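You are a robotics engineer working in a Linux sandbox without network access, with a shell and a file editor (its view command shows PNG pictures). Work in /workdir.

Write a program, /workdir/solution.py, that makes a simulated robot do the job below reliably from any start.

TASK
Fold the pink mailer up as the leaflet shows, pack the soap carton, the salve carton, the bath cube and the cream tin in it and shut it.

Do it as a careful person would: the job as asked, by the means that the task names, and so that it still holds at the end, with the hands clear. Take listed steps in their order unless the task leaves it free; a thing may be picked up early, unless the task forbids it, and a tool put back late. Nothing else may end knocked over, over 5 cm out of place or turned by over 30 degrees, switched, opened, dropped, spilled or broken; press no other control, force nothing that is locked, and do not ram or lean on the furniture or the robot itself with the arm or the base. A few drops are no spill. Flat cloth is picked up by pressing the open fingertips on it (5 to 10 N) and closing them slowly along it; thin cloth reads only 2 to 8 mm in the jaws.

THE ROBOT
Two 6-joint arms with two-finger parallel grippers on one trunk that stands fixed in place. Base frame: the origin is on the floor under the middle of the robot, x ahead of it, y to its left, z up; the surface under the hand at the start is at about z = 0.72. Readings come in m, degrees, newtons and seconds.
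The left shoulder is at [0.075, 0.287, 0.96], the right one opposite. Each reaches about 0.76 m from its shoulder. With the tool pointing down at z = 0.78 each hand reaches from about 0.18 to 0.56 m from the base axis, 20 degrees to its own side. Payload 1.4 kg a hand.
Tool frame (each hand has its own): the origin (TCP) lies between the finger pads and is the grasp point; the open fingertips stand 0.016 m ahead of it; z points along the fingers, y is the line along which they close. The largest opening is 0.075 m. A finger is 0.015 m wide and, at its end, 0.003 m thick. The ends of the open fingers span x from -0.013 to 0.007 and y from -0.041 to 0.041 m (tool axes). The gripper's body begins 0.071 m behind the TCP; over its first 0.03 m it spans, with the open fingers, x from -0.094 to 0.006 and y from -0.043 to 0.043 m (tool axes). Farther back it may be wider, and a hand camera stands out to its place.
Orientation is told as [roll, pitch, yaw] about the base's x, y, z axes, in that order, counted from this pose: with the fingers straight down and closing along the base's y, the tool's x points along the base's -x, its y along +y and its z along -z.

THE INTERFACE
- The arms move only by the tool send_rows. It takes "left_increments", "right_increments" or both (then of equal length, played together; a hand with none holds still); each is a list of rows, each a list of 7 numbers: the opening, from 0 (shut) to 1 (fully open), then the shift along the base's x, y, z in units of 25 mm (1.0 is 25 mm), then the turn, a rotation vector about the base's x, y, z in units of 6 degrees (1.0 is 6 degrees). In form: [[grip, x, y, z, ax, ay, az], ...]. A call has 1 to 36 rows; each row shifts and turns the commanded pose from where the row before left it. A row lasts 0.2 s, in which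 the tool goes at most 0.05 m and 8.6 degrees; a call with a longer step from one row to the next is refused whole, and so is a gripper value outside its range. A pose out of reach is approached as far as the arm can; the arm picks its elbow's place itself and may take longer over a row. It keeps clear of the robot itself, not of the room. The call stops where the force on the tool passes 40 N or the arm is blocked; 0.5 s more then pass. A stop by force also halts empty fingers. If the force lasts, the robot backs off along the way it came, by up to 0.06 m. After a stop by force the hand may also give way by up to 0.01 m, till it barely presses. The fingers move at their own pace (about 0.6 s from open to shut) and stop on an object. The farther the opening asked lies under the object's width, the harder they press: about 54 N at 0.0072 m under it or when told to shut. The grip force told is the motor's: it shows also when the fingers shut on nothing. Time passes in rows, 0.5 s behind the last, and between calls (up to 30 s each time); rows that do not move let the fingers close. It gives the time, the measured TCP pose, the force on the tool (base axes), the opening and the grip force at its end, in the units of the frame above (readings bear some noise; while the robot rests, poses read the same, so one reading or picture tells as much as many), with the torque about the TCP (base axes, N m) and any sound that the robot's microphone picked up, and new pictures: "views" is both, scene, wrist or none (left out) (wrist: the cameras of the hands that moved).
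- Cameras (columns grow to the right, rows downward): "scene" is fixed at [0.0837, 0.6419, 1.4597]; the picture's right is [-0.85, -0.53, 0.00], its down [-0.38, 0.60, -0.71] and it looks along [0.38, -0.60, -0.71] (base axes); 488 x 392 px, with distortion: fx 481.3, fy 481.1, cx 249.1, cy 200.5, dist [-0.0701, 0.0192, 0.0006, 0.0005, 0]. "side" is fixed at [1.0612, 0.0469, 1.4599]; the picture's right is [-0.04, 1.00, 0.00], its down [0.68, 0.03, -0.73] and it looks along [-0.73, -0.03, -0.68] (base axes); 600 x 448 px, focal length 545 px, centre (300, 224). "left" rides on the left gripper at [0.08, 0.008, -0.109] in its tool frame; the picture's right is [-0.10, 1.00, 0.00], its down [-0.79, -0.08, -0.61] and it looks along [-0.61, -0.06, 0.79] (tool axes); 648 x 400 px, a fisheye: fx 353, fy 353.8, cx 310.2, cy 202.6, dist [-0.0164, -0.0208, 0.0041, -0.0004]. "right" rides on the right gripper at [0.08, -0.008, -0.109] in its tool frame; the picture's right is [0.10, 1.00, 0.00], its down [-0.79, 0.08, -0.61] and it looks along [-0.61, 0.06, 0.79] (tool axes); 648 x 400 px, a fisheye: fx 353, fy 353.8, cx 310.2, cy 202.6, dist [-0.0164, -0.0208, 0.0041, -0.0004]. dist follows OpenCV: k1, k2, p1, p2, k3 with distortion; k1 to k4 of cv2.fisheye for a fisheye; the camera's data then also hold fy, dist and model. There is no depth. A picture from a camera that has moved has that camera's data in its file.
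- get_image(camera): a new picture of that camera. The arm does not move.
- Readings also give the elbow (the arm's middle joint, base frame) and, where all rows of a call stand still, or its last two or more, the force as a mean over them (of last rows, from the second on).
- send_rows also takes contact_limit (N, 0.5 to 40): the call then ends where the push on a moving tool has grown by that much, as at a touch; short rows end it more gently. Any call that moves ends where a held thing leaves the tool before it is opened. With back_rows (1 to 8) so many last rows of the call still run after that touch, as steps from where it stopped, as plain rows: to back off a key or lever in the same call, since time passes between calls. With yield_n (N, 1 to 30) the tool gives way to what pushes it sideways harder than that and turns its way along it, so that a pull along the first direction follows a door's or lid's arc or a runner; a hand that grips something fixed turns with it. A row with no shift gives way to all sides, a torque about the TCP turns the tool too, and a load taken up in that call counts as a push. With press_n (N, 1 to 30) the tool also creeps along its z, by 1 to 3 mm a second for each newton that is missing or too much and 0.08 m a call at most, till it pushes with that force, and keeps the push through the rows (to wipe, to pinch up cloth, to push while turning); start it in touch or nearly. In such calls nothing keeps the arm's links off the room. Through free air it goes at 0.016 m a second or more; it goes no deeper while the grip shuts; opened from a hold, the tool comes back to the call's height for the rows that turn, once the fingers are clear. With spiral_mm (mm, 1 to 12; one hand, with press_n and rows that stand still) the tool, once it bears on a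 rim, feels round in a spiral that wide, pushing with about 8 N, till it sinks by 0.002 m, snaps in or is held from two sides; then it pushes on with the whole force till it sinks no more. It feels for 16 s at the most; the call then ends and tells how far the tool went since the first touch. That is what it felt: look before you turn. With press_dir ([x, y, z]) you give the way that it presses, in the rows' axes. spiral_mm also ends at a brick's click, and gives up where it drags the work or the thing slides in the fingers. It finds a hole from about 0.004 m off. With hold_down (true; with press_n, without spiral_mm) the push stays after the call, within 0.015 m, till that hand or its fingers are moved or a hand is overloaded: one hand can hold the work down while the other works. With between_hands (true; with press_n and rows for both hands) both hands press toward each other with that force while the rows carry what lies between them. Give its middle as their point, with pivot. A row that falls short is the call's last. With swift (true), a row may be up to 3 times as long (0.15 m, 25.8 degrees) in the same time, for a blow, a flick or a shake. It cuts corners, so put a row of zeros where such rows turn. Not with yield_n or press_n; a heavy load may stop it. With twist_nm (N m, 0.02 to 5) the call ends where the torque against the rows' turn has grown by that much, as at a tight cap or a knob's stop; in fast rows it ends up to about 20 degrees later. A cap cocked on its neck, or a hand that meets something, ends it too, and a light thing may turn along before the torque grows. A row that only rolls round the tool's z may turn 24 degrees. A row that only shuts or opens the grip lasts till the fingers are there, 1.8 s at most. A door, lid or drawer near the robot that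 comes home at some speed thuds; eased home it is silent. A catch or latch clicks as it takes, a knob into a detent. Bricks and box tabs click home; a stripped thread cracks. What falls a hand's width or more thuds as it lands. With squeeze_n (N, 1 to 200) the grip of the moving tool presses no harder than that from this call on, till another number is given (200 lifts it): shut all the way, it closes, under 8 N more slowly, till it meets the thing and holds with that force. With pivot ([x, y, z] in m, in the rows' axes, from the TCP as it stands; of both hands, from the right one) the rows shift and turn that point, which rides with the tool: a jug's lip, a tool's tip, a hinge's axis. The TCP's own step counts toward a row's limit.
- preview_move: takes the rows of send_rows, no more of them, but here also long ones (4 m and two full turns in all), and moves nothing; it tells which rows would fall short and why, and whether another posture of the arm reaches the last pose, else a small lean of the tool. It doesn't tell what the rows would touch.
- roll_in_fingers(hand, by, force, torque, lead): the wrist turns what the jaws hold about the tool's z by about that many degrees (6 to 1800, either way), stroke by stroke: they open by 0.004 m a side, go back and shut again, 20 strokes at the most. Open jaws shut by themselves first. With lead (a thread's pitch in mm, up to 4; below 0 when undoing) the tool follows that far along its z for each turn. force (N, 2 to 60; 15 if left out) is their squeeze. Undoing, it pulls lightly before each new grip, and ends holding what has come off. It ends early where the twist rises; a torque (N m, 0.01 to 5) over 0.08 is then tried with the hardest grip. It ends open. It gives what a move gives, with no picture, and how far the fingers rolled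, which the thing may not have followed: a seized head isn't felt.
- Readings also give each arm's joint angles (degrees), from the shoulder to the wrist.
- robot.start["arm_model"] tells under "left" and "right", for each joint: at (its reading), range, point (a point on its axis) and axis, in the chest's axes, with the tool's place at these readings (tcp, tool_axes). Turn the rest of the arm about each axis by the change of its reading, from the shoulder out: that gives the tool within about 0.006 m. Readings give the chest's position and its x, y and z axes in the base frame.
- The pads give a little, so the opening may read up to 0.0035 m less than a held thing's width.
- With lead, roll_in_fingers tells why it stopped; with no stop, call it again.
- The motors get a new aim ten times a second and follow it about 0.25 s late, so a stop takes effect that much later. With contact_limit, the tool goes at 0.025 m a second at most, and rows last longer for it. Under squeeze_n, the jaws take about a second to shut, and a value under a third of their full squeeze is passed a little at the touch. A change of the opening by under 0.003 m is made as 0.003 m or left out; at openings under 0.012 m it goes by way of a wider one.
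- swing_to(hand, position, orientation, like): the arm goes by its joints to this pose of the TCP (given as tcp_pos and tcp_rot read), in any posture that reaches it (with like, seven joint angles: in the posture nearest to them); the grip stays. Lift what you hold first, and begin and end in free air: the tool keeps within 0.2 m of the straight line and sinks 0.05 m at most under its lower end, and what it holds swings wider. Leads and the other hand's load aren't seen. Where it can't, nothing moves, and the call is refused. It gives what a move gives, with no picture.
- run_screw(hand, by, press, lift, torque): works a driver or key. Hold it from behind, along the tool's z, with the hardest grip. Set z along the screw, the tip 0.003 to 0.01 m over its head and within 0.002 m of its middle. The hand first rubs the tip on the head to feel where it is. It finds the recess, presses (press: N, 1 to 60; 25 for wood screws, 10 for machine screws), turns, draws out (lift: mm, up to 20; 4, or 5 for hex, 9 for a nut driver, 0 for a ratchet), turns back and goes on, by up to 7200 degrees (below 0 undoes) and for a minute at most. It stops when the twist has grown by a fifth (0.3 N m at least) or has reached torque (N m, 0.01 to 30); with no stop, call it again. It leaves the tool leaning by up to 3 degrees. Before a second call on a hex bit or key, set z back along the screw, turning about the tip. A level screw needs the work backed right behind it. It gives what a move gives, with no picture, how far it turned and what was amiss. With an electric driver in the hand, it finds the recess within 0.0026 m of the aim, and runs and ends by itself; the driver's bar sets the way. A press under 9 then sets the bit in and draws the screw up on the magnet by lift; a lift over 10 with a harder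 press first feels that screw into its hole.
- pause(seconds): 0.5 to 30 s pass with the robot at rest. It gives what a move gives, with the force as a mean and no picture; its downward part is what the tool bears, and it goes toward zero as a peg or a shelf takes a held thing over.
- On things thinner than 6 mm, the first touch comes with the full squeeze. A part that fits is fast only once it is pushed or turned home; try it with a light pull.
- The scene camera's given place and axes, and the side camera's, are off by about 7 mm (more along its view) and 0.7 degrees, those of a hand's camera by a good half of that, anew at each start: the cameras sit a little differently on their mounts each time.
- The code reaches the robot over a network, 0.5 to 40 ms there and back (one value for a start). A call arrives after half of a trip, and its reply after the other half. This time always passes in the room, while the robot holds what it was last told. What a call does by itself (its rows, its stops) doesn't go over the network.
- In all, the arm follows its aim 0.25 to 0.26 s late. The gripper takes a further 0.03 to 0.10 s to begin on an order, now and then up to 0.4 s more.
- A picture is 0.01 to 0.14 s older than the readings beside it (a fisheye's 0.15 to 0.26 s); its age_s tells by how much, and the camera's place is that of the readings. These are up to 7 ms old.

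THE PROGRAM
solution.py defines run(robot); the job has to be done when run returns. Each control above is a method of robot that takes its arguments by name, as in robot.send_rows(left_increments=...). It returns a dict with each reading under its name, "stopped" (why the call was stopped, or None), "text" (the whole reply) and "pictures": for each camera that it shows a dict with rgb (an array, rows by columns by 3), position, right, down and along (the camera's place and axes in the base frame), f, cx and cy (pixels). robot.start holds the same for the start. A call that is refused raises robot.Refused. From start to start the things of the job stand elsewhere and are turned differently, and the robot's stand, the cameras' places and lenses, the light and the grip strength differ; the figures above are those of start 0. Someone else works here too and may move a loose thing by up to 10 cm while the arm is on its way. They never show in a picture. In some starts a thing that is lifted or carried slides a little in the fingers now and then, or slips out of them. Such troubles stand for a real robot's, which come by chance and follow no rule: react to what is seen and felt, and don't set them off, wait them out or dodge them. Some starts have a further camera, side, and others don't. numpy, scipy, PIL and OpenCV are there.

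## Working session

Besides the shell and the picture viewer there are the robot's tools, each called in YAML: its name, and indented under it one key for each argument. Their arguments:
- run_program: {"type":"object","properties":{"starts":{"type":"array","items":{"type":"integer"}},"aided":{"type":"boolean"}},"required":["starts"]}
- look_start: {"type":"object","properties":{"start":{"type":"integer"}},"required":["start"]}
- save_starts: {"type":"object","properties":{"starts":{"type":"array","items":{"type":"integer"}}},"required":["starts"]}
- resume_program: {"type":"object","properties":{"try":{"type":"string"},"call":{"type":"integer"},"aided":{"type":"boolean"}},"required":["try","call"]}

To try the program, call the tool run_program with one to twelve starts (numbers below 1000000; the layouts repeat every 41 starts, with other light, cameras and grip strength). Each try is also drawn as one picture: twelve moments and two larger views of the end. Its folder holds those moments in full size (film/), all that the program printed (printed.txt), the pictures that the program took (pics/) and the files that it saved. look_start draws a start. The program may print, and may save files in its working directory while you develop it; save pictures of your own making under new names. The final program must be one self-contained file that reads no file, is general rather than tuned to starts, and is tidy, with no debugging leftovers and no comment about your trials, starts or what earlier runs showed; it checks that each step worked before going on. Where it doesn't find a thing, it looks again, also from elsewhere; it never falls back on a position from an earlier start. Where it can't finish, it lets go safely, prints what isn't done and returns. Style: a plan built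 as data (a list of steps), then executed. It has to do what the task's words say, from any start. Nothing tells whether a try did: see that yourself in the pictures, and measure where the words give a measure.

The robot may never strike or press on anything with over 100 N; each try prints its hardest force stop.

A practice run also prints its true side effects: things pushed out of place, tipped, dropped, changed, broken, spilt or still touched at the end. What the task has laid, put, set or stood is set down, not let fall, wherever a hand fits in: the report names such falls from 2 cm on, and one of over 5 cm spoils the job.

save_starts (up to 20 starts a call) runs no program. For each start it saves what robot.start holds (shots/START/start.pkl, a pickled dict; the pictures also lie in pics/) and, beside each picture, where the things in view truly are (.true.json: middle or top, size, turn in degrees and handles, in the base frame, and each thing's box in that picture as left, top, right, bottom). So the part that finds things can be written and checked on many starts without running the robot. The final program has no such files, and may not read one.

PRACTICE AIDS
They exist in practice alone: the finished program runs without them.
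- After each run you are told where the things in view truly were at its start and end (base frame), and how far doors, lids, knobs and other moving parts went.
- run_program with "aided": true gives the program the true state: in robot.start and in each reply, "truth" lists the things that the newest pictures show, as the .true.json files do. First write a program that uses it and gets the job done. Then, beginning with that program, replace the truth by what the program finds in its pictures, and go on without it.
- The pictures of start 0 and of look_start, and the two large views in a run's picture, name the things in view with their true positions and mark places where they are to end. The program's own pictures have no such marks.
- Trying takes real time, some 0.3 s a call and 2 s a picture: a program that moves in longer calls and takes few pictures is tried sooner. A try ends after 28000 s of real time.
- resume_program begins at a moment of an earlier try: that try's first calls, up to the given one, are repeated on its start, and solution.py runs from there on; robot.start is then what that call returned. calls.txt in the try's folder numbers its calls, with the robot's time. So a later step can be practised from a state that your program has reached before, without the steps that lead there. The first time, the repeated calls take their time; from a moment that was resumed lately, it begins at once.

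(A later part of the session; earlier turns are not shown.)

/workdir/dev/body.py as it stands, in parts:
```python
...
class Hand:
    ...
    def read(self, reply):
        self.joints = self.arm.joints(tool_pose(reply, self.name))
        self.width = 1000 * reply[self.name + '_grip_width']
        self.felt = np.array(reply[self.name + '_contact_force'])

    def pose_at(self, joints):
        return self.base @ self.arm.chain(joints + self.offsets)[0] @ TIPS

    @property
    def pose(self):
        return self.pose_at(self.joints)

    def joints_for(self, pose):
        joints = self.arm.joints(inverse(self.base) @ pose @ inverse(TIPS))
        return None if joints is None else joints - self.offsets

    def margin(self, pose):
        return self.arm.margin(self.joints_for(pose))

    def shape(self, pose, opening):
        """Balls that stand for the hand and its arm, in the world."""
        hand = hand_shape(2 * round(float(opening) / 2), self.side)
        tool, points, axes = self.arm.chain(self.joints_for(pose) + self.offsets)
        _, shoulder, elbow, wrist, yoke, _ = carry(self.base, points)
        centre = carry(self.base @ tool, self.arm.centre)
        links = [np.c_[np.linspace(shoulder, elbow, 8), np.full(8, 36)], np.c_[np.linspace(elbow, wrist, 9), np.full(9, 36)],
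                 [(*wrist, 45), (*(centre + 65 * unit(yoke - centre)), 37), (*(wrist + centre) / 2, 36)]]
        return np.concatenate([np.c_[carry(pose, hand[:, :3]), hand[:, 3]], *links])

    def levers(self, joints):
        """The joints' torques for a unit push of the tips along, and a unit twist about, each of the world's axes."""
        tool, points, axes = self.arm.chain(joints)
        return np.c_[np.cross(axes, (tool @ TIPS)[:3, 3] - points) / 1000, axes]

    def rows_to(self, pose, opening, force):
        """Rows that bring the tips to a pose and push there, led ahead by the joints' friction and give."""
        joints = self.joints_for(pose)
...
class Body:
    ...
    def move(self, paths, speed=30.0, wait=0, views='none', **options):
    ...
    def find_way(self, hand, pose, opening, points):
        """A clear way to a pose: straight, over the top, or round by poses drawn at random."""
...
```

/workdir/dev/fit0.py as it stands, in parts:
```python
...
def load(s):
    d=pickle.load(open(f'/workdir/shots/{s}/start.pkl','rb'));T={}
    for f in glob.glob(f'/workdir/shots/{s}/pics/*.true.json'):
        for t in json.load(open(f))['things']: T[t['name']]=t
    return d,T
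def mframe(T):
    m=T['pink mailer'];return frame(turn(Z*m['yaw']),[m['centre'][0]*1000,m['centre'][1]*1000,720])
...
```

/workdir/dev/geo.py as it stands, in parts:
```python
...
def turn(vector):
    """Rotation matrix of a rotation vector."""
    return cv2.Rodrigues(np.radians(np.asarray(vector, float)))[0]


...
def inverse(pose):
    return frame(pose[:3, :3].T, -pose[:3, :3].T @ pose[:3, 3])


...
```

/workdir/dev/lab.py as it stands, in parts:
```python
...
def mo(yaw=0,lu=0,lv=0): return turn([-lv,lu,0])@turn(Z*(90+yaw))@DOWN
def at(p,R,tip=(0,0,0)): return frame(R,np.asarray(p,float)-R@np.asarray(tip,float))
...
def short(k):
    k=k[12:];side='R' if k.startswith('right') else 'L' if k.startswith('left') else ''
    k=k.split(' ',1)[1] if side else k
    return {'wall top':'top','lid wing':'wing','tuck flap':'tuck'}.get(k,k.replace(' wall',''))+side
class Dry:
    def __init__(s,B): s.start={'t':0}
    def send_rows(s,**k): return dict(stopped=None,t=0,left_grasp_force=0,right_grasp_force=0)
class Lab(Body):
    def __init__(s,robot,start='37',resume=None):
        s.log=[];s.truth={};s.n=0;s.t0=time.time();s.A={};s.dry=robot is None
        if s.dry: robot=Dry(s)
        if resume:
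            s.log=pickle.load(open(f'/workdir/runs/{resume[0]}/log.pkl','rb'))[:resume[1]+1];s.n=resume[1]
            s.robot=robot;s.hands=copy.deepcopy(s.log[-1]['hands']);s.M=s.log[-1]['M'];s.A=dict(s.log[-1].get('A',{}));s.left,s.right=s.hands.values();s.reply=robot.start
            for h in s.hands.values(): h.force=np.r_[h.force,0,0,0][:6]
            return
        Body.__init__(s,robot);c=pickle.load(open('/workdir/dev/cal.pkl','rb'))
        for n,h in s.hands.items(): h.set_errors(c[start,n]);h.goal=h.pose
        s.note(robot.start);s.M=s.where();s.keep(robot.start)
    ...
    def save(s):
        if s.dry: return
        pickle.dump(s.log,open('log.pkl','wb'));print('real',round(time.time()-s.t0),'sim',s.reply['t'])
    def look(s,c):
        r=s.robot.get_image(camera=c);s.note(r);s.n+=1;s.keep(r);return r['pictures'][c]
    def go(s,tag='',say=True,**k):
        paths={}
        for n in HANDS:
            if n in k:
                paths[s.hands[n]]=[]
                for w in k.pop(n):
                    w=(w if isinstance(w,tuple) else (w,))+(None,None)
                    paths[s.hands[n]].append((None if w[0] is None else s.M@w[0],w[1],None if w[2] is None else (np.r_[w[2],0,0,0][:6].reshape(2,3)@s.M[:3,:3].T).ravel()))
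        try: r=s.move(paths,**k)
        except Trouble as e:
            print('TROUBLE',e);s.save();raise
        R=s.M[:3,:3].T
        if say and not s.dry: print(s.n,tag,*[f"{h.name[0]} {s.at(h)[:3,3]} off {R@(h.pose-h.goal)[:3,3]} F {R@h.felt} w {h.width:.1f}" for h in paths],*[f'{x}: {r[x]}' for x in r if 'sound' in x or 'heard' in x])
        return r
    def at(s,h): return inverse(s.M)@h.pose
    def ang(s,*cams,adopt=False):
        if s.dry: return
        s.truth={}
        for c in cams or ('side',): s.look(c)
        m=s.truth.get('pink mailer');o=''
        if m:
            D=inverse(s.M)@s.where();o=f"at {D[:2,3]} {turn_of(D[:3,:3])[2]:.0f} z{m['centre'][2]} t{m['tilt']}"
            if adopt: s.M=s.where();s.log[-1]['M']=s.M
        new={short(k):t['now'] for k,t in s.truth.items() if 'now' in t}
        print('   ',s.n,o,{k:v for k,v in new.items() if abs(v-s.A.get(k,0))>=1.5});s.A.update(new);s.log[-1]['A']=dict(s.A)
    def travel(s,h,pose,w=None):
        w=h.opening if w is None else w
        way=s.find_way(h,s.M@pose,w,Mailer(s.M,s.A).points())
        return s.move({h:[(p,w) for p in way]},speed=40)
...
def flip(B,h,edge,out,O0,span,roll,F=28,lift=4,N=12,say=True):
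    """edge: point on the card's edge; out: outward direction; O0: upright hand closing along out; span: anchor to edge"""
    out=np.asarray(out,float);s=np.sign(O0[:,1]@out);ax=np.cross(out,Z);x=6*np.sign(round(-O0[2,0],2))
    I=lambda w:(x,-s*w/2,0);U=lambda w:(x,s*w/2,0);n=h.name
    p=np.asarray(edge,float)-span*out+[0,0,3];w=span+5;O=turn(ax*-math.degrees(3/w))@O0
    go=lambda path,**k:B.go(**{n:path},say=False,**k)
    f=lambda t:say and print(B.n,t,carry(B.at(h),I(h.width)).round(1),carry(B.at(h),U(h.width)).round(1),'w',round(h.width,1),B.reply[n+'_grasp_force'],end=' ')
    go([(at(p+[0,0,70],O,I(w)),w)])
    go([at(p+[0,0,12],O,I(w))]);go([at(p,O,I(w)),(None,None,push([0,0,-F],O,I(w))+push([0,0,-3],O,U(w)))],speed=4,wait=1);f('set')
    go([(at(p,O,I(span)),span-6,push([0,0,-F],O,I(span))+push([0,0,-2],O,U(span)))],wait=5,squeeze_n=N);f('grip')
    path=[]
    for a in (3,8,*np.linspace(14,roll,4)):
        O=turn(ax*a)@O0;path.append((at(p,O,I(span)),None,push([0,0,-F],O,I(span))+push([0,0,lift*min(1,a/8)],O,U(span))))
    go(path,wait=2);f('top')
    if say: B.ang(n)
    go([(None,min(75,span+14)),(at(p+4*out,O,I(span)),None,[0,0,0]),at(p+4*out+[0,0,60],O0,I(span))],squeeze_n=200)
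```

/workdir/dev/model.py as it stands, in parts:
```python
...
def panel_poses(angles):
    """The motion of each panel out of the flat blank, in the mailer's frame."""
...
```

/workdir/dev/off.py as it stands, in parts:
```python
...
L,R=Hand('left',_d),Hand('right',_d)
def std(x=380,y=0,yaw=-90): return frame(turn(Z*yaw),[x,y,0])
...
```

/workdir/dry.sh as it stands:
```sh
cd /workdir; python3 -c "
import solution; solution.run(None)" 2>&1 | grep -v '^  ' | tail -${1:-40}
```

View /workdir/runs/038_start37/film.png

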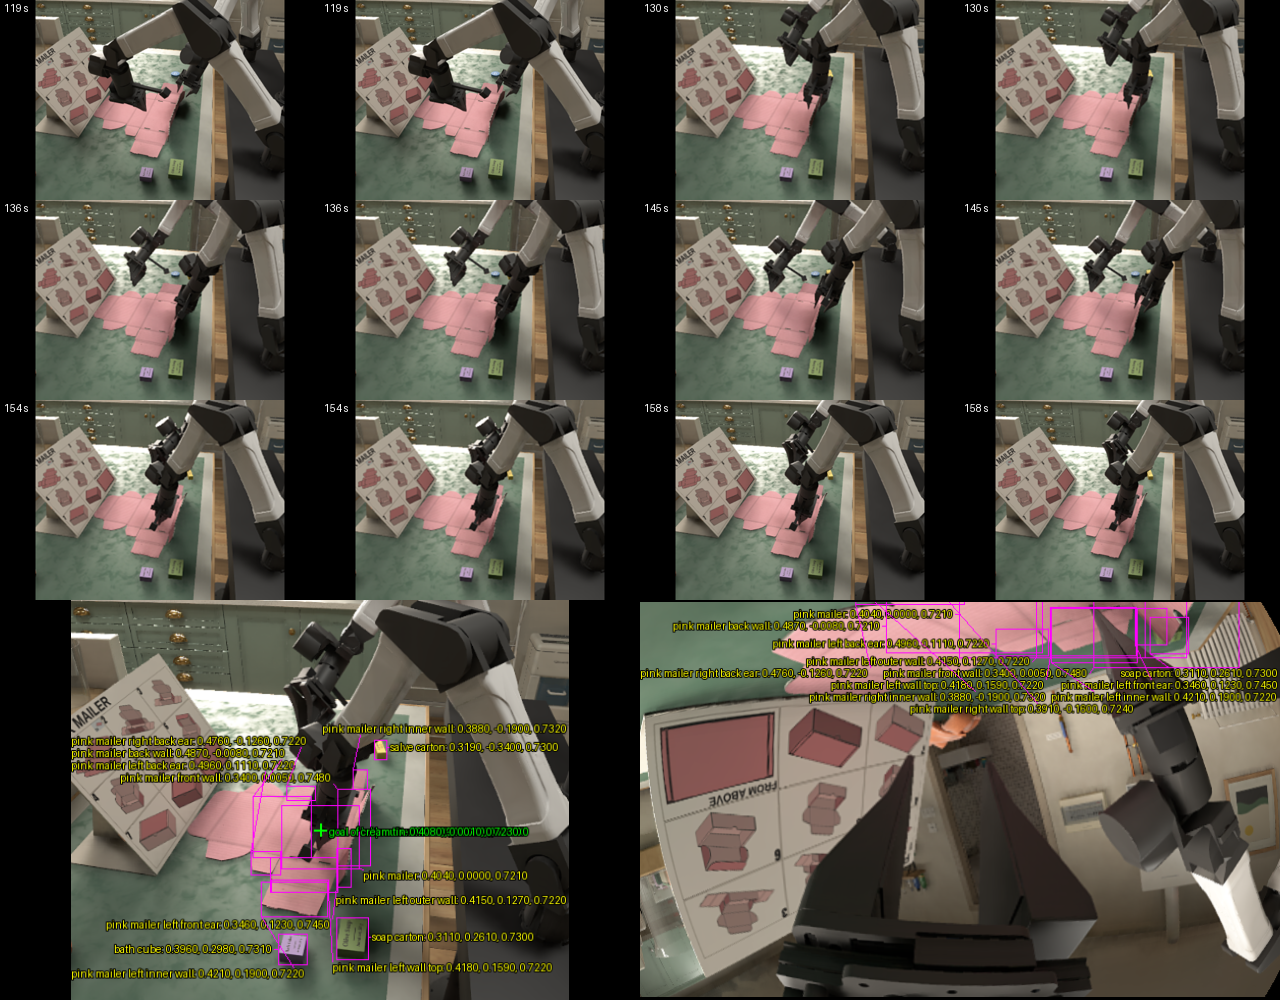

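```bash
cd /workdir/dev; cat > /tmp/t.py <<'E'
from lab import *
L=pickle.load(open('/workdir/runs/038_start37/log.pkl','rb'))
for i,r in enumerate(L):
    if i<40: continue
    T={short(t['name']):t['now'] for t in r.get('truth',[]) or [] if 'now' in t}
    if T: print(i,list(r['pictures']),{k:v for k,v in T.items() if 'front' in k or 'innerR' in k})
E
python3 - < /tmp/t.py
```

```text
40 ['right'] {'front': 4.8, 'front earR': 0.0, 'innerR': 11.3, 'front earL': 1.0}
41 [] {'front': 11.0, 'front earR': 0.0, 'innerR': 11.3, 'front earL': 1.0}
42 ['right'] {'front': 11.0, 'front earR': 0.0, 'innerR': 11.3, 'front earL': 1.0}
43 [] {'front': 18.0, 'front earR': 0.0, 'innerR': 11.3, 'front earL': 1.0}
44 ['right'] {'front': 18.0, 'front earR': 0.0, 'innerR': 11.3, 'front earL': 1.0}
45 [] {'front': 25.4, 'front earR': 0.0, 'innerR': 11.3}
46 ['right'] {'front': 25.4, 'front earR': 0.0, 'innerR': 11.3}
47 [] {'front': 32.8, 'front earR': 0.0, 'innerR': 11.3}
48 ['right'] {'front': 32.8, 'front earR': 0.0, 'innerR': 11.3}
49 [] {'front': 11.2, 'front earR': 0.0, 'innerR': 11.3, 'front earL': 1.0}
50 ['right'] {'front': 11.2, 'front earR': 0.0, 'innerR': 11.3, 'front earL': 1.0}
51 [] {'front earR': 0.0, 'front': 11.2, 'innerR': 11.3, 'front earL': 1.0}
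52 [] {'front earR': 0.0, 'front': 11.2, 'front earL': 1.0, 'innerR': 11.3}
53 [] {'front earR': 0.0, 'front': 11.2, 'front earL': 1.0}
54 [] {'front earR': 0.0, 'front': 11.2, 'front earL': 1.0, 'innerR': 11.3}
55 [] {'front earR': 0.0, 'front': 31.3, 'front earL': 1.0, 'innerR': 11.3}
56 ['right'] {'front earR': 0.0, 'front': 31.3, 'front earL': 1.0, 'innerR': 11.3}
57 [] {'front earR': -0.4, 'front': 48.5, 'front earL': 1.0, 'innerR': 11.3}
58 ['right'] {'front earR': -0.4, 'front': 48.5, 'front earL': 1.0, 'innerR': 11.3}
59 [] {'front earR': -2.6, 'front': 64.0, 'front earL': 1.0, 'innerR': 11.3}
60 ['right'] {'front earR': -2.6, 'front': 64.0, 'front earL': 1.0, 'innerR': 11.3}
61 [] {'front earR': -1.1, 'front': 90.9, 'front earL': 1.0, 'innerR': 11.3}
62 ['right'] {'front earR': -1.1, 'front': 90.9, 'front earL': 1.0, 'innerR': 11.3}
63 [] {'front earR': -2.5, 'front': 112.6, 'front earL': 1.0, 'innerR': 11.3}
64 ['right'] {'front earR': -2.5, 'front': 112.6, 'front earL': 1.0, 'innerR': 11.3}
65 [] {'front': 133.3, 'front earR': -3.5, 'front earL': 0.1, 'innerR': 11.3}
66 ['right'] {'front': 133.3, 'front earR': -3.5, 'front earL': 0.1, 'innerR': 11.3}
67 [] {'front earR': -3.4, 'front': 134.2, 'front earL': -0.2, 'innerR': 11.3}
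68 [] {'front earR': -5.7, 'front': 139.5, 'front earL': -4.7, 'innerR': 11.3}
69 ['right'] {'front earR': -5.8, 'front': 139.5, 'front earL': -4.9, 'innerR': 11.3}
70 [] {'front earR': -12.8, 'front': 143.7, 'front earL': -12.7, 'innerR': 11.3}
71 ['right'] {'front earR': -13.1, 'front': 143.8, 'front earL': -13.0, 'innerR': 11.3}
72 [] {'front earR': -20.8, 'front': 146.9, 'front earL': -20.7, 'innerR': 11.3}
73 ['right'] {'front earR': -21.0, 'front': 147.0, 'front earL': -21.0, 'innerR': 11.3}
74 [] {'front earR': -28.2, 'front': 149.9, 'front earL': -28.2, 'innerR': 11.3}
75 ['right'] {'front earR': -28.4, 'front': 149.9, 'front earL': -28.4, 'innerR': 11.3}
76 [] {'front earR': -12.3, 'front': 85.6, 'front earL': -12.3, 'innerR': 11.3}
77 ['right'] {'front earR': -12.3, 'front': 85.6, 'front earL': -12.3, 'innerR': 11.3}
78 [] {'front earR': -12.3, 'front': 85.6, 'front earL': -12.3, 'innerR': 11.3}
79 ['right'] {'front earR': -12.3, 'front': 85.6, 'front earL': -12.3, 'innerR': 11.3}
80 ['side'] {'front earR': -12.3, 'front': 85.6, 'front earL': -12.3, 'innerR': 11.3}
81 [] {'front earL': -12.3, 'innerR': 11.3, 'front': 85.6}
82 [] {'front': 85.6, 'front earL': -12.3, 'innerR': 11.3, 'front earR': -12.3}
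83 [] {'front': 84.4, 'front earL': -12.3, 'innerR': 11.3, 'front earR': -12.3}
84 [] {'front': 66.8, 'front earL': -12.3, 'innerR': 11.3, 'front earR': -12.3}
85 ['side'] {'front': 66.8, 'front earL': -12.3, 'innerR': 11.3, 'front earR': -12.3}
86 [] {'front': 66.8, 'front earL': -12.3, 'front earR': -12.3, 'innerR': 11.3}
87 [] {'front': 66.8, 'front earL': -12.3, 'front earR': -12.3}
88 ['right'] {'front': 66.8, 'front earL': -12.3, 'front earR': -12.3}
89 [] {'front': 66.9, 'front earL': -12.3, 'front earR': -12.3}
90 ['right'] {'front': 66.9, 'front earL': -12.3, 'front earR': -12.3}
91 [] {'front': 67.9, 'front earL': -12.3}
92 [] {'front': 67.9, 'front earL': -12.3}
93 ['side'] {'front': 67.9, 'front earL': -12.3}
94 [] {'front earL': -12.3, 'front': 68.0}
95 [] {'front earL': -12.3, 'front': 68.0}
96 ['right'] {'front earL': -12.3, 'front': 68.0}
97 [] {'front earL': -12.3, 'front': 68.0}
98 ['right'] {'front earL': -12.3, 'front': 68.0}
99 [] {'front earL': -12.3, 'front': 68.0}
100 ['right'] {'front earL': -12.3, 'front': 68.0}
101 [] {'front earL': -12.3, 'front': 68.0}
102 ['right'] {'front earL': -12.3, 'front': 68.0}
103 [] {'front earL': -12.3, 'front': 68.0, 'innerR': 11.3}
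104 ['side'] {'front earL': -12.3, 'front': 68.0, 'innerR': 11.3}
105 ['right'] {'front earL': -12.3, 'front': 68.0, 'innerR': 11.3}
```

```bash
cd /workdir; cat > solution.py <<'E'
import sys; sys.path.insert(0,'/workdir/dev')
from lab import *
def run(robot):
    B=Lab(robot,resume=('038_start37',82));L,R=B.left,B.right
    B.A.update({'front':85.6,'front earR':-12,'front earL':-12,'innerR':11})
    W=lambda a,d=36:panel_poses({'front':a})['front']@at([-45,-54-d,1.5],turn(Z*-10)@mo(-90,0,-90))
    def now():
        if B.dry: return B.A['front']
        B.look('side');t=B.truth['pink mailer front wall']['now'];m=B.truth['pink mailer'];print(t,f"(t{m['tilt']} z{m['centre'][2]})",end=' ');return t
    a=85.6
    for b in (95,105,74,88,50,85,105,120,30,90):
        B.go(left=[(W(a),50)],say=False,speed=12)
        B.go(left=[(None,0)],say=False,wait=2)
        n=math.ceil(abs(b-a)/8)
        B.go(left=[W(x) for x in np.linspace(a,b,n+1)[1:]],say=False,speed=8,wait=2);print('to',b,end=': ');now()
        B.go(left=[(None,75)],say=False,wait=4);a=now() if not B.dry else b;print()
    B.save()
E
./dry.sh
```

```text
to 95: 
to 105: 
to 74: 
to 88: 
to 50: 
to 85: 
to 105: 
to 120: 
to 30: 
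to 90: 
```

resume_program:
  try: "038_start37"
  call: 82
  aided: true

```text
start 37: the program crashed; ended at 191 s after 51 calls; force stops 0; side effects: parcel front is still touched; picture: runs/039_start37/film.png
truly, at the start (base frame, m): pink mailer middle [0.366, -0.018, 0.721], turned -85.0 degrees; soap carton middle [0.311, 0.261, 0.73], turned -88.0 degrees; pink mailer inside top [0.37, -0.017, 0.723], turned -85.0 degrees; salve carton middle [0.319, -0.34, 0.73], turned -75.0 degrees; bath cube middle [0.396, 0.298, 0.731], turned -88.0 degrees; cream tin middle [0.391, -0.326, 0.729], turned -92.0 degrees; pink mailer left outer wall middle [0.354, 0.109, 0.721], turned to -0.0 degrees (shut 90.0, open 0.0); pink mailer left wall top middle [0.351, 0.141, 0.721], turned to 0.0 degrees (shut 90.0, open 0.0); pink mailer left front ear middle [0.274, 0.092, 0.721], turned to -0.0 degrees (shut 90.0, open 0.0); pink mailer right inner wall middle [0.384, -0.209, 0.721], turned to 0.0 degrees (shut 90.0, open 0.0); pink mailer right wall top middle [0.381, -0.177, 0.721], turned to 0.0 degrees (shut 90.0, open 0.0); pink mailer left inner wall middle [0.348, 0.173, 0.721], turned to 0.0 degrees (shut 90.0, open 0.0); pink mailer right front ear middle [0.296, -0.144, 0.721], turned to -0.0 degrees (shut 90.0, open 0.0); pink mailer right outer wall middle [0.378, -0.145, 0.721], turned to -0.0 degrees (shut 90.0, open 0.0); pink mailer left back ear middle [0.436, 0.108, 0.721], turned to 0.0 degrees (shut 90.0, open 0.0); pink mailer front wall middle [0.284, -0.026, 0.721], turned to 0.0 degrees (shut 90.0, open 0.0)
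truly, at the end (base frame, m): pink mailer middle [0.407, -0.012, 0.722], turned -95.0 degrees; soap carton middle [0.311, 0.261, 0.73], turned -88.0 degrees; pink mailer inside top [0.411, -0.012, 0.723], turned -95.0 degrees; salve carton middle [0.319, -0.34, 0.73], turned -75.0 degrees; bath cube middle [0.396, 0.298, 0.731], turned -88.0 degrees; cream tin middle [0.391, -0.326, 0.729], turned -92.0 degrees; pink mailer front wall middle [0.332, -0.005, 0.741], turned to 43.2 degrees (shut 90.0, open 0.0); pink mailer left front ear middle [0.341, 0.113, 0.739], turned to -4.8 degrees (shut 90.0, open 0.0); pink mailer left outer wall middle [0.418, 0.115, 0.722], turned to 0.2 degrees (shut 90.0, open 0.0); pink mailer left wall top middle [0.42, 0.148, 0.722], turned to 0.8 degrees (shut 90.0, open 0.0); pink mailer right back ear middle [0.478, -0.137, 0.722], turned to 0.2 degrees (shut 90.0, open 0.0); pink mailer right inner wall middle [0.391, -0.202, 0.733], turned to 11.1 degrees (shut 90.0, open 0.0); pink mailer right lid wing middle [0.562, -0.133, 0.723], turned to 0.2 degrees (shut 90.0, open 0.0); pink mailer right wall top middle [0.393, -0.171, 0.725], turned to 0.8 degrees (shut 90.0, open 0.0); pink mailer left inner wall middle [0.423, 0.179, 0.723], turned to 0.6 degrees (shut 90.0, open 0.0); pink mailer right front ear middle [0.322, -0.123, 0.739], turned to -4.8 degrees (shut 90.0, open 0.0)
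truly, parts that move: pink mailer left outer wall turns from 90 (shut) to 0 (open) degrees: -0 at the start, -0 to 0.3 on the way, 0.2 at the end; pink mailer left wall top turns from 90 (shut) to 0 (open) degrees: 0 at the start, 0 to 0.8 on the way, 0.8 at the end; pink mailer left front ear turns from 90 (shut) to 0 (open) degrees: -0 at the start, -12.3 to -0 on the way, -4.8 at the end; pink mailer right inner wall turns from 90 (shut) to 0 (open) degrees: 0 at the start, 0 to 11.3 on the way, 11.1 at the end; pink mailer right wall top turns from 90 (shut) to 0 (open) degrees: 0 at the start, 0 to 0.9 on the way, 0.8 at the end; pink mailer left inner wall turns from 90 (shut) to 0 (open) degrees: 0 at the start, 0 to 0.6 on the way, 0.6 at the end; pink mailer right front ear turns from 90 (shut) to 0 (open) degrees: -0 at the start, -12.3 to -0 on the way, -4.8 at the end; pink mailer right outer wall turns from 90 (shut) to 0 (open) degrees: -0 at the start, -0 to 2.7 on the way, 2.7 at the end
to 95: 94.1 (t0 z0.722) 85.6 (t0 z0.722) 
to 105: 104.1 (t0 z0.722) 85.6 (t0 z0.722) 
to 74: 74.1 (t0 z0.722) 74.1 (t0 z0.722) 
to 88: 87.3 (t0 z0.722) 85.6 (t0 z0.722) 
to 50: 50.0 (t0 z0.722) 67.9 (t0 z0.722) 
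to 85: 84.1 (t0 z0.722) 84.2 (t0 z0.722) 
to 105: 103.5 (t1 z0.723) 85.6 (t0 z0.722) 
to 120: 118.8 (t0 z0.722) 85.6 (t0 z0.722) 
TROUBLE a move was stopped: None
real 169 sim 191.3
Traceback (most recent call last):
  File "solution.py", line 15, in run
    B.go(left=[W(x) for x in np.linspace(a,b,n+1)[1:]],say=False,speed=8,wait=2);print('to',b,end=': ');now()
    ~~~~^^^^^^^^^^^^^^^^^^^^^^^^^^^^^^^^^^^^^^^^^^^^^^^^^^^^^^^^^^^^^^^^^^^^^^^^
  File "/workdir/dev/lab.py", line 51, in go
    try: r=s.move(paths,**k)
           ~~~~~~^^^^^^^^^^^
  File "/workdir/dev/body.py", line 189, in move
    raise Trouble(f'a move was stopped: {reply["stopped"]}')
body.Trouble: a move was stopped: None
```

```bash
cd /workdir/dev; cat > /tmp/t.py <<'E'
from off import *
# reach of the right-wing flip for several working poses
for x,y,yaw in [(366,18,-95),(390,0,-90),(390,0,-100),(390,0,-110),(390,-60,-100),(390,60,-100),(390,60,-110),(390,100,-110),(350,0,-100),(350,100,-100)]:
    M=std(x,y,yaw);o=[]
    for lv in (0,-5,-10,-15,-20):
        m=[]
        for a in (0,26):
            O=turn(np.cross(X,Z)*a)@mo(0,0,lv);m.append(R.margin(M@at([78,170,3],O,(0,29*np.sign(-O[0,1]),0))))
        o.append(f'{lv}:{m[0]:.0f}/{m[1]:.0f}')
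    print(x,y,yaw,*o)
E
python3 - < /tmp/t.py; cat /workdir/runs/037_start37/calls.txt | head -60 | cut -c1-100 | sed -n '1,3p;28,52p'
```

```text
366 18 -95 0:-90/-90 -5:15/-90 -10:32/-90 -15:43/-90 -20:53/7
390 0 -90 0:-90/-90 -5:-90/-90 -10:-2/-90 -15:26/-90 -20:39/-90
390 0 -100 0:-90/-90 -5:15/-90 -10:31/-90 -15:43/-90 -20:52/1
390 0 -110 0:28/-90 -5:38/-90 -10:46/-90 -15:54/-90 -20:62/20
390 -60 -100 0:7/-90 -5:28/-90 -10:41/-90 -15:51/16 -20:60/32
390 60 -100 0:-90/-90 -5:-90/-90 -10:12/-90 -15:29/-90 -20:40/-90
390 60 -110 0:11/-90 -5:27/-90 -10:38/-90 -15:46/-90 -20:54/-90
390 100 -110 0:-90/-90 -5:12/-90 -10:26/-90 -15:36/-90 -20:44/-90
350 0 -100 0:29/-90 -5:39/-90 -10:48/-90 -15:56/20 -20:65/31
350 100 -100 0:-90/-90 -5:10/-90 -10:27/-90 -15:38/-90 -20:47/-90
1 4.3 s send_rows
2 8.1 s send_rows
3 11.6 s send_rows
28 40.8 s send_rows
29 40.8 s get_image
30 40.9 s get_image
31 42.2 s send_rows
32 42.2 s get_image
33 42.3 s get_image
34 45.7 s send_rows
35 45.8 s get_image
36 49.7 s send_rows
37 54.3 s send_rows
38 56.0 s send_rows
39 57.0 s send_rows
40 57.0 s get_image
41 58.3 s send_rows
42 58.3 s get_image
43 59.3 s send_rows
44 59.3 s get_image
45 60.3 s send_rows
46 60.3 s get_image
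47 61.8 s send_rows
48 61.8 s get_image
49 65.4 s send_rows
50 65.5 s get_image
51 67.4 s send_rows
52 71.8 s send_rows
```

```bash
cd /workdir/runs; for d in 00[3-9]* 01* 02[0-4]*; do echo "== $d $(head -c 420 $d/printed.txt | cut -c1-140 | head -4)"; done | head -90
```

```text
== 003_start4 /workdir/runs/003_start4 True ['Refused', '__class__', '__delattr__', '__dict__', '__dir__', '__doc__', '__eq__', '__firstlineno__', '__form
== 004_start36 
== 004_start37 
== 005_start37 1  l tip [-109.2    0.6  170.8] lag [0.8 0.6 0.8] F [ 0.3 -0.2 -0.5] w 75.0 r tip [ 42.  -21.1 152.6] lag [ 2.  -1.1  2.5] F [ 2.  -1.7  0.2
3  r tip [ 40.9 -20.1 151.6] lag [ 0.9 -0.1  1.6] F [ 0.2 -1.9 -0.4] w 0.0
5  l tip [-128.     2.9  167.6] lag [ 2.   3.  -2.3] F [2.5 2.2 0.7] w 75.0 r tip [ 30.9  -9.5 145.2] lag [ 0.9  0.5 -4.8] F [-3.4  4.1 -0.3
7  r tip [ 30.8  -9.5 145.2] lag [ 0.8  0.5 -4.8
== 006_start37 1  l tip [-37.9   1.7  34.1] lag [2.1 1.8 4.1] F [-0.  -0.4  0.2] w 0.0 r tip [  58.3 -119.6   32.6] lag [-1.7  2.5  2.6] F [0.4 1.  2. ] w 
2 press l tip [-35.7   1.6   2.2] lag [ 4.2  1.6 16.2] F [-2.1 -2.6  7.7] w 0.0
3 down r tip [  59.1 -119.7    4.4] lag [-0.9  2.3  2.4] F [-0.8 -1.   2.1] w 0.0
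4 down r tip [  58.9 -119.9    3.3] lag [-1.1  2.1  7.2] F [ 1.  -2.1 10.1] w 0.0
== 007_start37 1  l tip [-39.2   0.6  34.7] lag [0.8 0.7 4.7] F [-0.5 -1.2  0.3] w 0.0
2 press l tip [-33.9   1.2   2.3] lag [ 6.1  1.2 18.3] F [-2.5 -2.8  7.5] w 0.0
check -34.15191989528691
3  r tip [186.9   2.8  19.9] lag [-0.3  2.8  4.8] F [-0.2 -0.1  1.8] w 75.0
== 008_start37 1  l tip [-24.2  -0.7  21.7] lag [-4.2 -0.7  1.7] F [-2.4 -1.7  0.3] w 75.0
2 press l tip [-21.3   3.    2.5] lag [ 4.7  3.  26.6] F [-2.5 -1.4 14.1] w 75.0
    3 at [0. 0.] 0 z0.721 t0 {}
4  r tip [187.6   2.6  19.7] lag [-0.5  2.6  4.7] F [-0.3 -0.1  1.8] w 75.0
== 009_start37 1  l tip [-59.3   1.3  24.6] lag [0.6 1.4 4.6] F [-0.5 -0.7  0.1] w 75.0
2 press l tip [-60.7   0.7   2.9] lag [ 5.3  0.8 28.9] F [-5.1 -5.2 19.8] w 75.0
    3 at [0. 0.] 0 z0.721 t0 {}
4  r tip [213.6   3.6  19.6] lag [0.3 3.6 3.7] F [0.3 1.4 1.2] w 30.2
== 010_start37 1  l tip [-60.4   0.5  23.5] lag [-0.4  0.6  3.5] F [-1.3 -1.6  0.1] w 75.0
2 press l tip [-60.7   1.2   2.8] lag [ 5.3  1.3 28.9] F [-4.8 -4.4 19.6] w 75.0
3  r tip [210.8   3.9  17.6] lag [-0.3  3.9  4. ] F [-0.4  0.3  1.8] w 30.2
4  r tip [211.1   3.5   6. ] lag [0.1 3.5 5.3] F [ 0.1 -0.6  2.7] w 30.2
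== 011_start37 1  l tip [-69.   11.2  23.5] lag [1.  1.2 3.6] F [-1.3 -3.   0.2] w 75.0
2 press l tip [-68.6  13.    3.5] lag [ 7.3  3.1 29.5] F [-5.3 -5.8 19.8] w 75.0
3  r tip [ 45.8 -86.4  16.9] lag [0.6 2.1 3.2] F [-0.2  1.   1.5] w 60.1
4  r tip [ 45.7 -86.5   9.6] lag [0.5 2.1 9.9] F [ 2.3 -2.8 12.1] w 59.9
== 012_start37 1  l tip [-59.3   1.3  24.6] lag [0.6 1.4 4.6] F [-0.5 -0.7  0.1] w 75.0
2 press l tip [-60.7   0.7   2.9] lag [ 5.3  0.8 28.9] F [-5.1 -5.2 19.8] w 75.0
3  r tip [210.    3.8  16.8] lag [-0.6  3.8  4.6] F [-0.2 -0.9  1.9] w 30.2
4  r tip [209.9   3.9   4.2] lag [-0.7  3.9  5. ] F [-0.2 -0.1  2.8] w 30.2
== 013_start37 20  r tip [194.7  -1.4  13.5] lag [ 2.8 -1.4  5.5] F [3.  2.1 1.3] w 0.0
    21 at [0. 0.] 0 z0.721 t0 {'Rinner': 2.0, 'Rwall top': 23.5, 'Router': 1.2}
22  r tip [188.1  -0.9  28.6] lag [ 3.2 -0.9 -6.3] F [ 2.2  1.9 -0.9] w 0.0
    23 at [0. 0.] 0 z0.721 t0 {'Rinner': 3.9, 'Rwall top': 29.9, 'Router': 5.0}
== 014_start37 1  l [-119.8   -0.9  199.6] off [ 0.2 -0.9 -0.4] F [-2.2 -3.7 -2. ] w 75.0 r [260.6  -1.8 198.9] off [ 0.6 -1.8 -1.1] F [-0.5 -4.4 -0.9] w 7
       [-1.  1. -1.  1. -1.  1.] [-0.04, -0.08, -0.02, -0.08, 0.18, 0.21]
       [-1.  1. -1.  1.  1. -1.] [0.04, 0.3, -0.71, 0.32, -0.13, -0.09]
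2  l [ 0.6 -0.6 60.2] off [ 0.6 -0.6  0.2] F [-3.5 -3.8  1. ] w 75.0
== 015_start37 1  l [-120.    -1.4  199.7] off [-0.  -1.4 -0.3] F [-3.5 -5.  -2.4] w 75.0 r [260.8  -0.9 198.9] off [ 0.8 -0.9 -1.1] F [-0.2 -3.7 -0.8] w 7
2  l [-0.  -1.2 80.8] off [-0.  -1.2  0.8] F [-4.3 -4.4  0.8] w 75.0
[ 3.  3. -3.  3.  3.  3.] 30 0 [2.91, 2.59, -2.93, 3.08, 3.1, 2.88] [0.14, 0.67, -0.42, 0.01, 0.28, 0.21]
[-0.5 -0.5  0.5 -0.5 -0.5 -0.5] 30 0 [-0.27, -0.12, 0.55, -0.87, -0.24, -0.18] [-0.08, 0.29, -0.46, 0
== 016_start37 1  l [-120.2   -0.9  198.6] off [-0.2 -0.9 -1.4] F [-2.6 -4.  -2.1] w 75.0 r [260.8  -1.7 197.8] off [ 0.8 -1.7 -2.2] F [-0.3 -4.4 -0.8] w 7
2  l [-0.5 -1.7 29.3] off [-0.5 -1.7 -0.7] F [-4.3 -3.3  1. ] w 75.0
       [ 1.  1. -1. -1. -1.  1.] [-0.07, 0.11, -0.44, 0.2, 0.11, -0.02]
3  l [ -1.4 -11.9  26.4] off [-1.4 -1.9 -3.6] F [ 3.1  3.6 -2.2] w 75.0
== 017_start37 1  l [-65.1  19.1  98.1] off [-0.1 -0.9 -1.9] F [-1.3 -2.8 -0.7] w 40.0 r [  98.9 -101.2  155. ] off [-1.1  0.2  1.3] F [-0.1  1.7  0.6] w 2
2 hold l [-69.3  13.4   1.3] off [-4.3 -6.6 -1.7] F [-0.4 -0.7 24.2] w 39.9
3 near r [  65.3 -102.4   15.3] off [ 0.3 -0.9 -0.4] F [0.2 1.3 2.6] w 29.0
    finger [  65.3 -116.9   11.7]
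== 018_start37 1  l [-65.1  19.1  98.1] off [-0.1 -0.9 -1.9] F [-1.3 -2.8 -0.7] w 40.0 r [  98.9 -101.2  155. ] off [-1.1  0.2  1.3] F [-0.1  1.7  0.6] w 2
2 hold l [-69.3  13.4   1.3] off [-4.3 -6.6 -1.7] F [-0.4 -0.7 24.2] w 39.9
pad14 2 10 [-117.6    1.4] [-116.7    1.4] [-101.6   14.3] [-6.5  5.8] [-1.2 -0.6  0.4]
pad14 4 10 [-115.6    1.6] [-109.7    2.2] [-91.1  18.8] [-5.3  3.1] [ 0.4  0.3 -0. ]
== 019_start37 1  l [-65.6  18.4  98.4] off [-0.6 -1.6 -1.6] F [-2.1 -4.2 -0.5] w 75.0 r [ 99.7 -90.3 153.4] off [-0.3  0.9  0.3] F [-1.   2.8  0.7] w 51.0
2 hold l [-71.8  -0.4   0.2] off [-6.8 -5.4 -2.8] F [ 0.7  0.8 25.1] w 75.0
TROUBLE a move was stopped: stopped in row 15 (right hand): the force on the tool passed its limit at 46 N (the readings are from after the 
== 020_start37 1  l [-199.8    0.7  200.5] off [0.2 0.7 0.5] F [0.6 0.2 0.3] w 75.0 r [199.2  -1.6 197.3] off [-0.8 -1.6 -2.7] F [ 0.6 -4.3 -1. ] w 75.0
2  l [-130.1   19.5  187.6] off [-0.1 -0.5 -2.4] F [ 1.2 -3.3 -0.1] w 75.0
3  r [130.   -1.8  58.8] off [-0.  -1.8 -1.2] F [-0.2  1.6  1.4] w 75.0
4  r [130.   -0.3  59.5] off [-0.  -0.3 -0.5] F [-0.7  2.9 -0.4] w 75.0
== 021_start37 1  l [-200.2    0.5  199.9] off [-0.2  0.5 -0.1] F [ 0.4 -0.1  0.5] w 75.0 r [199.1  -1.7 197.7] off [-0.9 -1.7 -2.3] F [-0.  -2.8  0.1] w 7
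2  l [-131.    17.7  186.4] off [-1.  -2.3 -3.6] F [ 1.1 -2.4  0. ] w 75.0
3  r [129.4  -1.1  59.1] off [-0.6 -1.1 -0.9] F [0.1 0.9 1.2] w 75.0
5  r [129.6   0.   60. ] off [-0.4  0.   0. ] F [-1.3  2.7 -1.2] w 75.0
== 022_start37 1  l [-91.2  13.4 146.6] off [-1.2 -1.6 -3.4] F [-1.2 -3.2 -1.1] w 75.0 r [129.3 -91.6 203.8] off [-0.7 -0.4  0.7] F [-0.8  2.7  1.2] w 51.0
2 hold l [-76.1   8.2  -1.1] off [-6.1 -6.8 -4.1] F [-0.6 -0.1 26.9] w 74.9
pad7 3 [-119.6, 1.2] [-108.5, 1.3] [-109.5, 1.1] | [-109.2, 1.8] [-109.0, 4.2] [-109.1, 5.8] [-109.0, 7.3] [-94.7, 14.0] 
pad7 6 [-117.0, 1.1] [-102.1, 1.1] [-103.1, 1.3] | [-102.8, 2.0] 
== 023_start37 1  l [-91.2  12.5 146.4] off [-1.2 -2.5 -3.6] F [-1.1 -3.5 -1. ] w 72.0 r [129.6 -95.8 203.7] off [-0.4  0.3  1.2] F [-1.4  4.1  1.6] w 40.0
2 hold l [-60.4   7.5  -4. ] off [-8.4 -7.5 -7. ] F [-0.4 -0.6 29. ] w 69.6
pad7 3 [-115.7, 1.2] [-108.8, 1.5] [-109.6, 1.2] | [-109.1, 2.6] 1.2 [-109.1, 2.5] 1.2 [-109.1, 2.6] 1.3 TROUBLE the arms would meet
real 34 sim 17.9
== 024_start37 1  l [-91.   13.8 147.1] off [-1.  -1.2 -2.9] F [-0.7 -2.3 -0.7] w 60.1 r [129.4 -95.8 204.1] off [-0.6  0.3  1.6] F [-0.8  2.7  1.2] w 40.0
2 hold l [-65.4  11.   -3.8] off [-7.4 -7.  -6.8] F [ 0.3  1.  28.1] w 59.9
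pad7 3 [-115.5, 1.3] [-109.7, 1.3] [-110.3, 1.3] | [-110.0, 3.6] 2.2 [-3.8 -2.7] [-109.8, 5.8] 4.1 [-2.6 -3.2] [-94.7, 12.5] 0.8 [ 0.4 -1.9]
pad7 5 [-115.5, 1.1] [-108.9, 1.2] [-108.9, 1.1] | [-108.5, 3
```

```bash
cd /workdir/dev; cat > /tmp/t.py <<'E'
from fit0 import *
print(sorted(load(0)[1]))
for s in range(40):
    d,T=load(s);m=T['pink mailer'];M=mframe(T)
    print(s,round(m['centre'][0]*1e3),round(m['centre'][1]*1e3),round(m['yaw']),'side' if 'side' in d['pictures'] else '',end=' | ' if s%4<3 else '\n')
E
python3 - < /tmp/t.py
```

```text
['bath cube', 'cream tin', 'pink mailer', 'pink mailer back wall', 'pink mailer front wall', 'pink mailer inside', 'pink mailer left front ear', 'pink mailer lid', 'pink mailer right back ear', 'pink mailer right front ear', 'pink mailer right inner wall', 'pink mailer right lid wing', 'pink mailer right outer wall', 'pink mailer right wall top', 'salve carton', 'soap carton']
0 352 14 -128 side | 1 411 108 -66 side | 2 351 -20 -103 side | 3 449 122 -95 side
4 450 28 -94 side | 5 445 12 -55 side | 6 365 1 -103 side | 7 474 115 -64 side
8 404 -17 -58 side | 9 476 50 -71 side | 10 376 42 -102 side | 11 382 -51 -71 side
12 452 -45 -134 side | 13 468 18 -120 side | 14 309 187 -117 side | 15 461 -124 -56 side
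16 399 -24 -79 side | 17 448 -36 -86 side | 18 397 50 -119 side | 19 420 94 -100 side
20 375 2 -124 side | 21 355 126 -77 side | 22 421 138 -89 side | 23 418 115 -122 side
24 267 30 -66 side | 25 392 -62 -83 side | 26 345 96 -128 side | 27 446 93 -76 side
28 348 4 -143 side | 29 349 -56 -68 side | 30 328 -77 -56 side | 31 324 22 -75 side
32 348 119 -103 side | 33 369 64 -101 side | 34 447 29 -117 side | 35 364 185 -116 side
36 393 -2 -104 side | 37 366 -18 -85 side | 38 421 -86 -63 side | 39 444 26 -50 side
```

```bash
cd /workdir/dev; python3 - <<'E'
s=open('lab.py').read()
a=s.index("    def go(s,tag");b=s.index("    def ang(")
s=s[:a]+'''    s=1
    @property
    def own(s): return s.right if s.s>0 else s.left
    @property
    def oth(s): return s.left if s.s>0 else s.right
    def W(s,P): return s.M@np.diag([s.s,1,1,1])@P@np.diag([1,s.s,1,1])
    def go(s,tag='',say=True,**k):
        paths={};S=s.M[:3,:3]@np.diag([s.s,1,1])
        for n,h in (('own',s.own),('oth',s.oth)):
            if n in k:
                paths[h]=[]
                for w in k.pop(n):
                    w=(w if isinstance(w,tuple) else (w,))+(None,None)
                    paths[h].append((None if w[0] is None else s.W(w[0]),w[1],None if w[2] is None else (np.r_[w[2],0,0,0][:6].reshape(2,3)@S.T*[[1],[s.s]]).ravel()))
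        try: r=s.move(paths,**k)
        except Trouble as e:
            print('TROUBLE',e);s.save();raise
        if say and not s.dry: print(s.n,tag,*[f"{h.name[0]} {s.at(h)[:3,3]} off {S.T@(h.pose-h.goal)[:3,3]} w {h.width:.1f}" for h in paths],*[f'{x}: {r[x]}' for x in r if 'sound' in x or 'heard' in x])
        return r
    def at(s,h): return np.diag([s.s,1,1,1])@inverse(s.M)@h.pose@np.diag([1,s.s,1,1])
'''+s[b:]
s=s.replace("way=s.find_way(h,s.M@pose,","way=s.find_way(h,s.W(pose),")
s=s.replace("ax=np.cross(out,Z);x=6*np.sign(round(-O0[2,0],2))","ax=np.cross(out,Z);x=6*np.sign(round(-O0[2,0],2))")
s=s.replace("U=lambda w:(x,s*w/2,0);n=h.name","U=lambda w:(x,s*w/2,0);n=h.name;key='own' if h is B.own else 'oth'")
s=s.replace("B.go(**{n:path},say=False,**k)","B.go(**{key:path},say=False,**k)")
s=s.replace("go([(at(p+[0,0,70],O,I(w)),w)])","B.travel(h,at(p+[0,0,50],O,I(w)),w)")
s=s.replace("if s.dry: robot=Dry(s)","if s.dry:\n            robot=Dry(s)\n            if not resume: robot.start=pickle.load(open(f'/workdir/runs/004_start{start}/log.pkl','rb'))[0]")
s=s.replace("    def __init__(s,B): s.start={'t':0}","    def __init__(s,B): s.start={'t':0}\n    def get_image(s,**k): raise RuntimeError('dry')")
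open('lab.py','w').write(s)
E
cat > /tmp/t.py <<'E'
from off import *
for x,y,yaw in [(366,18,-95),(390,0,-90),(390,0,-100),(390,0,-110),(390,60,-100),(390,100,-110)]:
    M=std(x,y,yaw);print(x,y,yaw)
    for e,a0,span in [((136,170),0,58),((136,192),45,69),((104,204.5),68.8,62),((130,147.5),-24,58)]:
        out=turn(Z*a0)@X;o=[]
        for hy in (a0,a0-180):
          for lean in (0,8,16):
            m=[]
            for a in (0,12):
                O0=turn(out*lean)@mo(hy);O=turn(np.cross(out,Z)*a)@O0
                m.append(R.margin(M@at(np.r_[e,3]-span*out,O,(0,-span/2*np.sign(O[:,1]@out),0))))
            o.append(f'{m[0]:.0f}/{m[1]:.0f}')
        print('   ',a0,*o)
E
python3 - < /tmp/t.py
```

```text
366 18 -95
    0 -90/-90 26/-90 45/29 -32/-27 -30/-27 -29/-27
    45 -90/7 29/37 48/55 -43/-47 -42/-45 -41/-43
    68.8 -90/19 17/40 37/54 -19/-22 -17/-19 -16/-17
    -24 15/-90 33/-90 45/13 -5/-2 -3/-0 -1/1
390 0 -90
    0 -90/-90 -90/-90 29/6 -39/-35 -38/-35 -38/-36
    45 -90/-90 -90/21 31/43 -36/-39 -35/-37 -34/-35
    68.8 -90/-90 -90/25 13/42 -12/-14 -10/-11 -9/-9
    -24 -90/-90 4/-90 30/-90 -12/-90 -10/-8 -9/-7
390 0 -100
    0 -90/-90 26/-90 45/28 -30/-26 -29/-26 -28/-26
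    45 -90/4 28/36 48/54 -44/-49 -43/-46 -43/-44
    68.8 -90/17 16/39 37/53 -20/-23 -18/-20 -17/-18
    -24 14/-90 33/-90 45/11 -4/-1 -1/1 1/2
390 0 -110
    0 28/-90 43/24 56/39 -21/-17 -19/-16 -18/-16
    45 26/29 45/47 61/62 -53/-58 -53/-56 -53/-54
    68.8 14/33 38/51 53/64 -29/-32 -27/-29 -26/-27
    -24 34/-90 42/16 49/25 5/8 8/10 11/12
390 60 -100
    0 -90/-90 -6/-90 31/-90 -24/-20 -22/-19 -21/-19
    45 -90/-90 5/15 37/41 -51/-55 -51/-53 -50/-51
    68.8 -90/-90 -90/19 22/41 -27/-30 -25/-27 -24/-25
    -24 -90/-90 14/-90 29/-90 3/-90 5/-90 7/8
390 100 -110
    0 -90/-90 22/-90 38/-90 -10/-7 -8/-5 -6/-4
    45 -90/-90 23/19 46/43 -59/-54 -59/-55 -59/-57
    68.8 -90/-90 -3/21 34/44 -40/-44 -39/-41 -39/-39
    -24 17/-90 27/-90 34/-90 16/-90 19/-90 21/-90
```

```bash
cd /workdir; cat > solution.py <<'E'
import sys; sys.path.insert(0,'/workdir/dev')
from lab import *
def run(robot):
    B=Lab(robot);B.s=-1
    B.travel(B.oth,at([-200,-40,170],mo(0,0,0)),75)
    for w,O,F in ((0,mo(0),10),(60,mo(0),20),(0,mo(0,0,-30),10)):
        B.travel(B.own,at([0,45,30],O),w)
        B.go(own=[at([0,45,3],O),(None,None,[0,0,-F])],speed=8,wait=1,say=False)
        for f in (0.3,0.6):
            B.go('drag',own=[(at([0,45-30*f,3],O),None,[0,-F*f,-F])],speed=4,wait=1);B.ang('left')
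        B.go(own=[(None,None,[0,0,-F]),(None,None,[0,0,0]),at([0,30,40],O)],say=False);B.ang('left',adopt=True)
    out=turn(Z*0)@X
    flip(B,B.own,[136,176,0],out,turn(out*14)@mo(0),58,16,F=24,lift=2.5,N=9);B.ang('left')
    B.save()
E
./dry.sh
```

```text
Traceback (most recent call last):
body.Trouble: the left hand cannot reach [538. 103.  12.]
0 set [ 78. 176.   3.] [140.9 176.    0. ] w 63.0 0 0 grip [ 81.  176.    2.9] [132.9 176.    0.4] w 52.0 0 TROUBLE the left hand cannot reach [538. 103.  12.]
```

```bash
cd /workdir; sed -i 's/out=turn(Z\*0)@X/out=turn(Z*45)@X/; s/flip(B,B.own,\[136,176,0\],out,turn(out\*14)@mo(0),58,16/flip(B,B.own,[135,191,0],out,turn(out*9)@mo(45),68,16/' solution.py; ./dry.sh
```

```text
0 set [ 86.9 142.9   3. ] [138.5 194.5  -0. ] w 73.0 0 0 grip [ 89.  145.    2.9] [132.8 188.8   0.3] w 62.0 0 0 top [ 88.9 144.9   3.8] [131.1 187.1  20.9] w 62.0 0 
```

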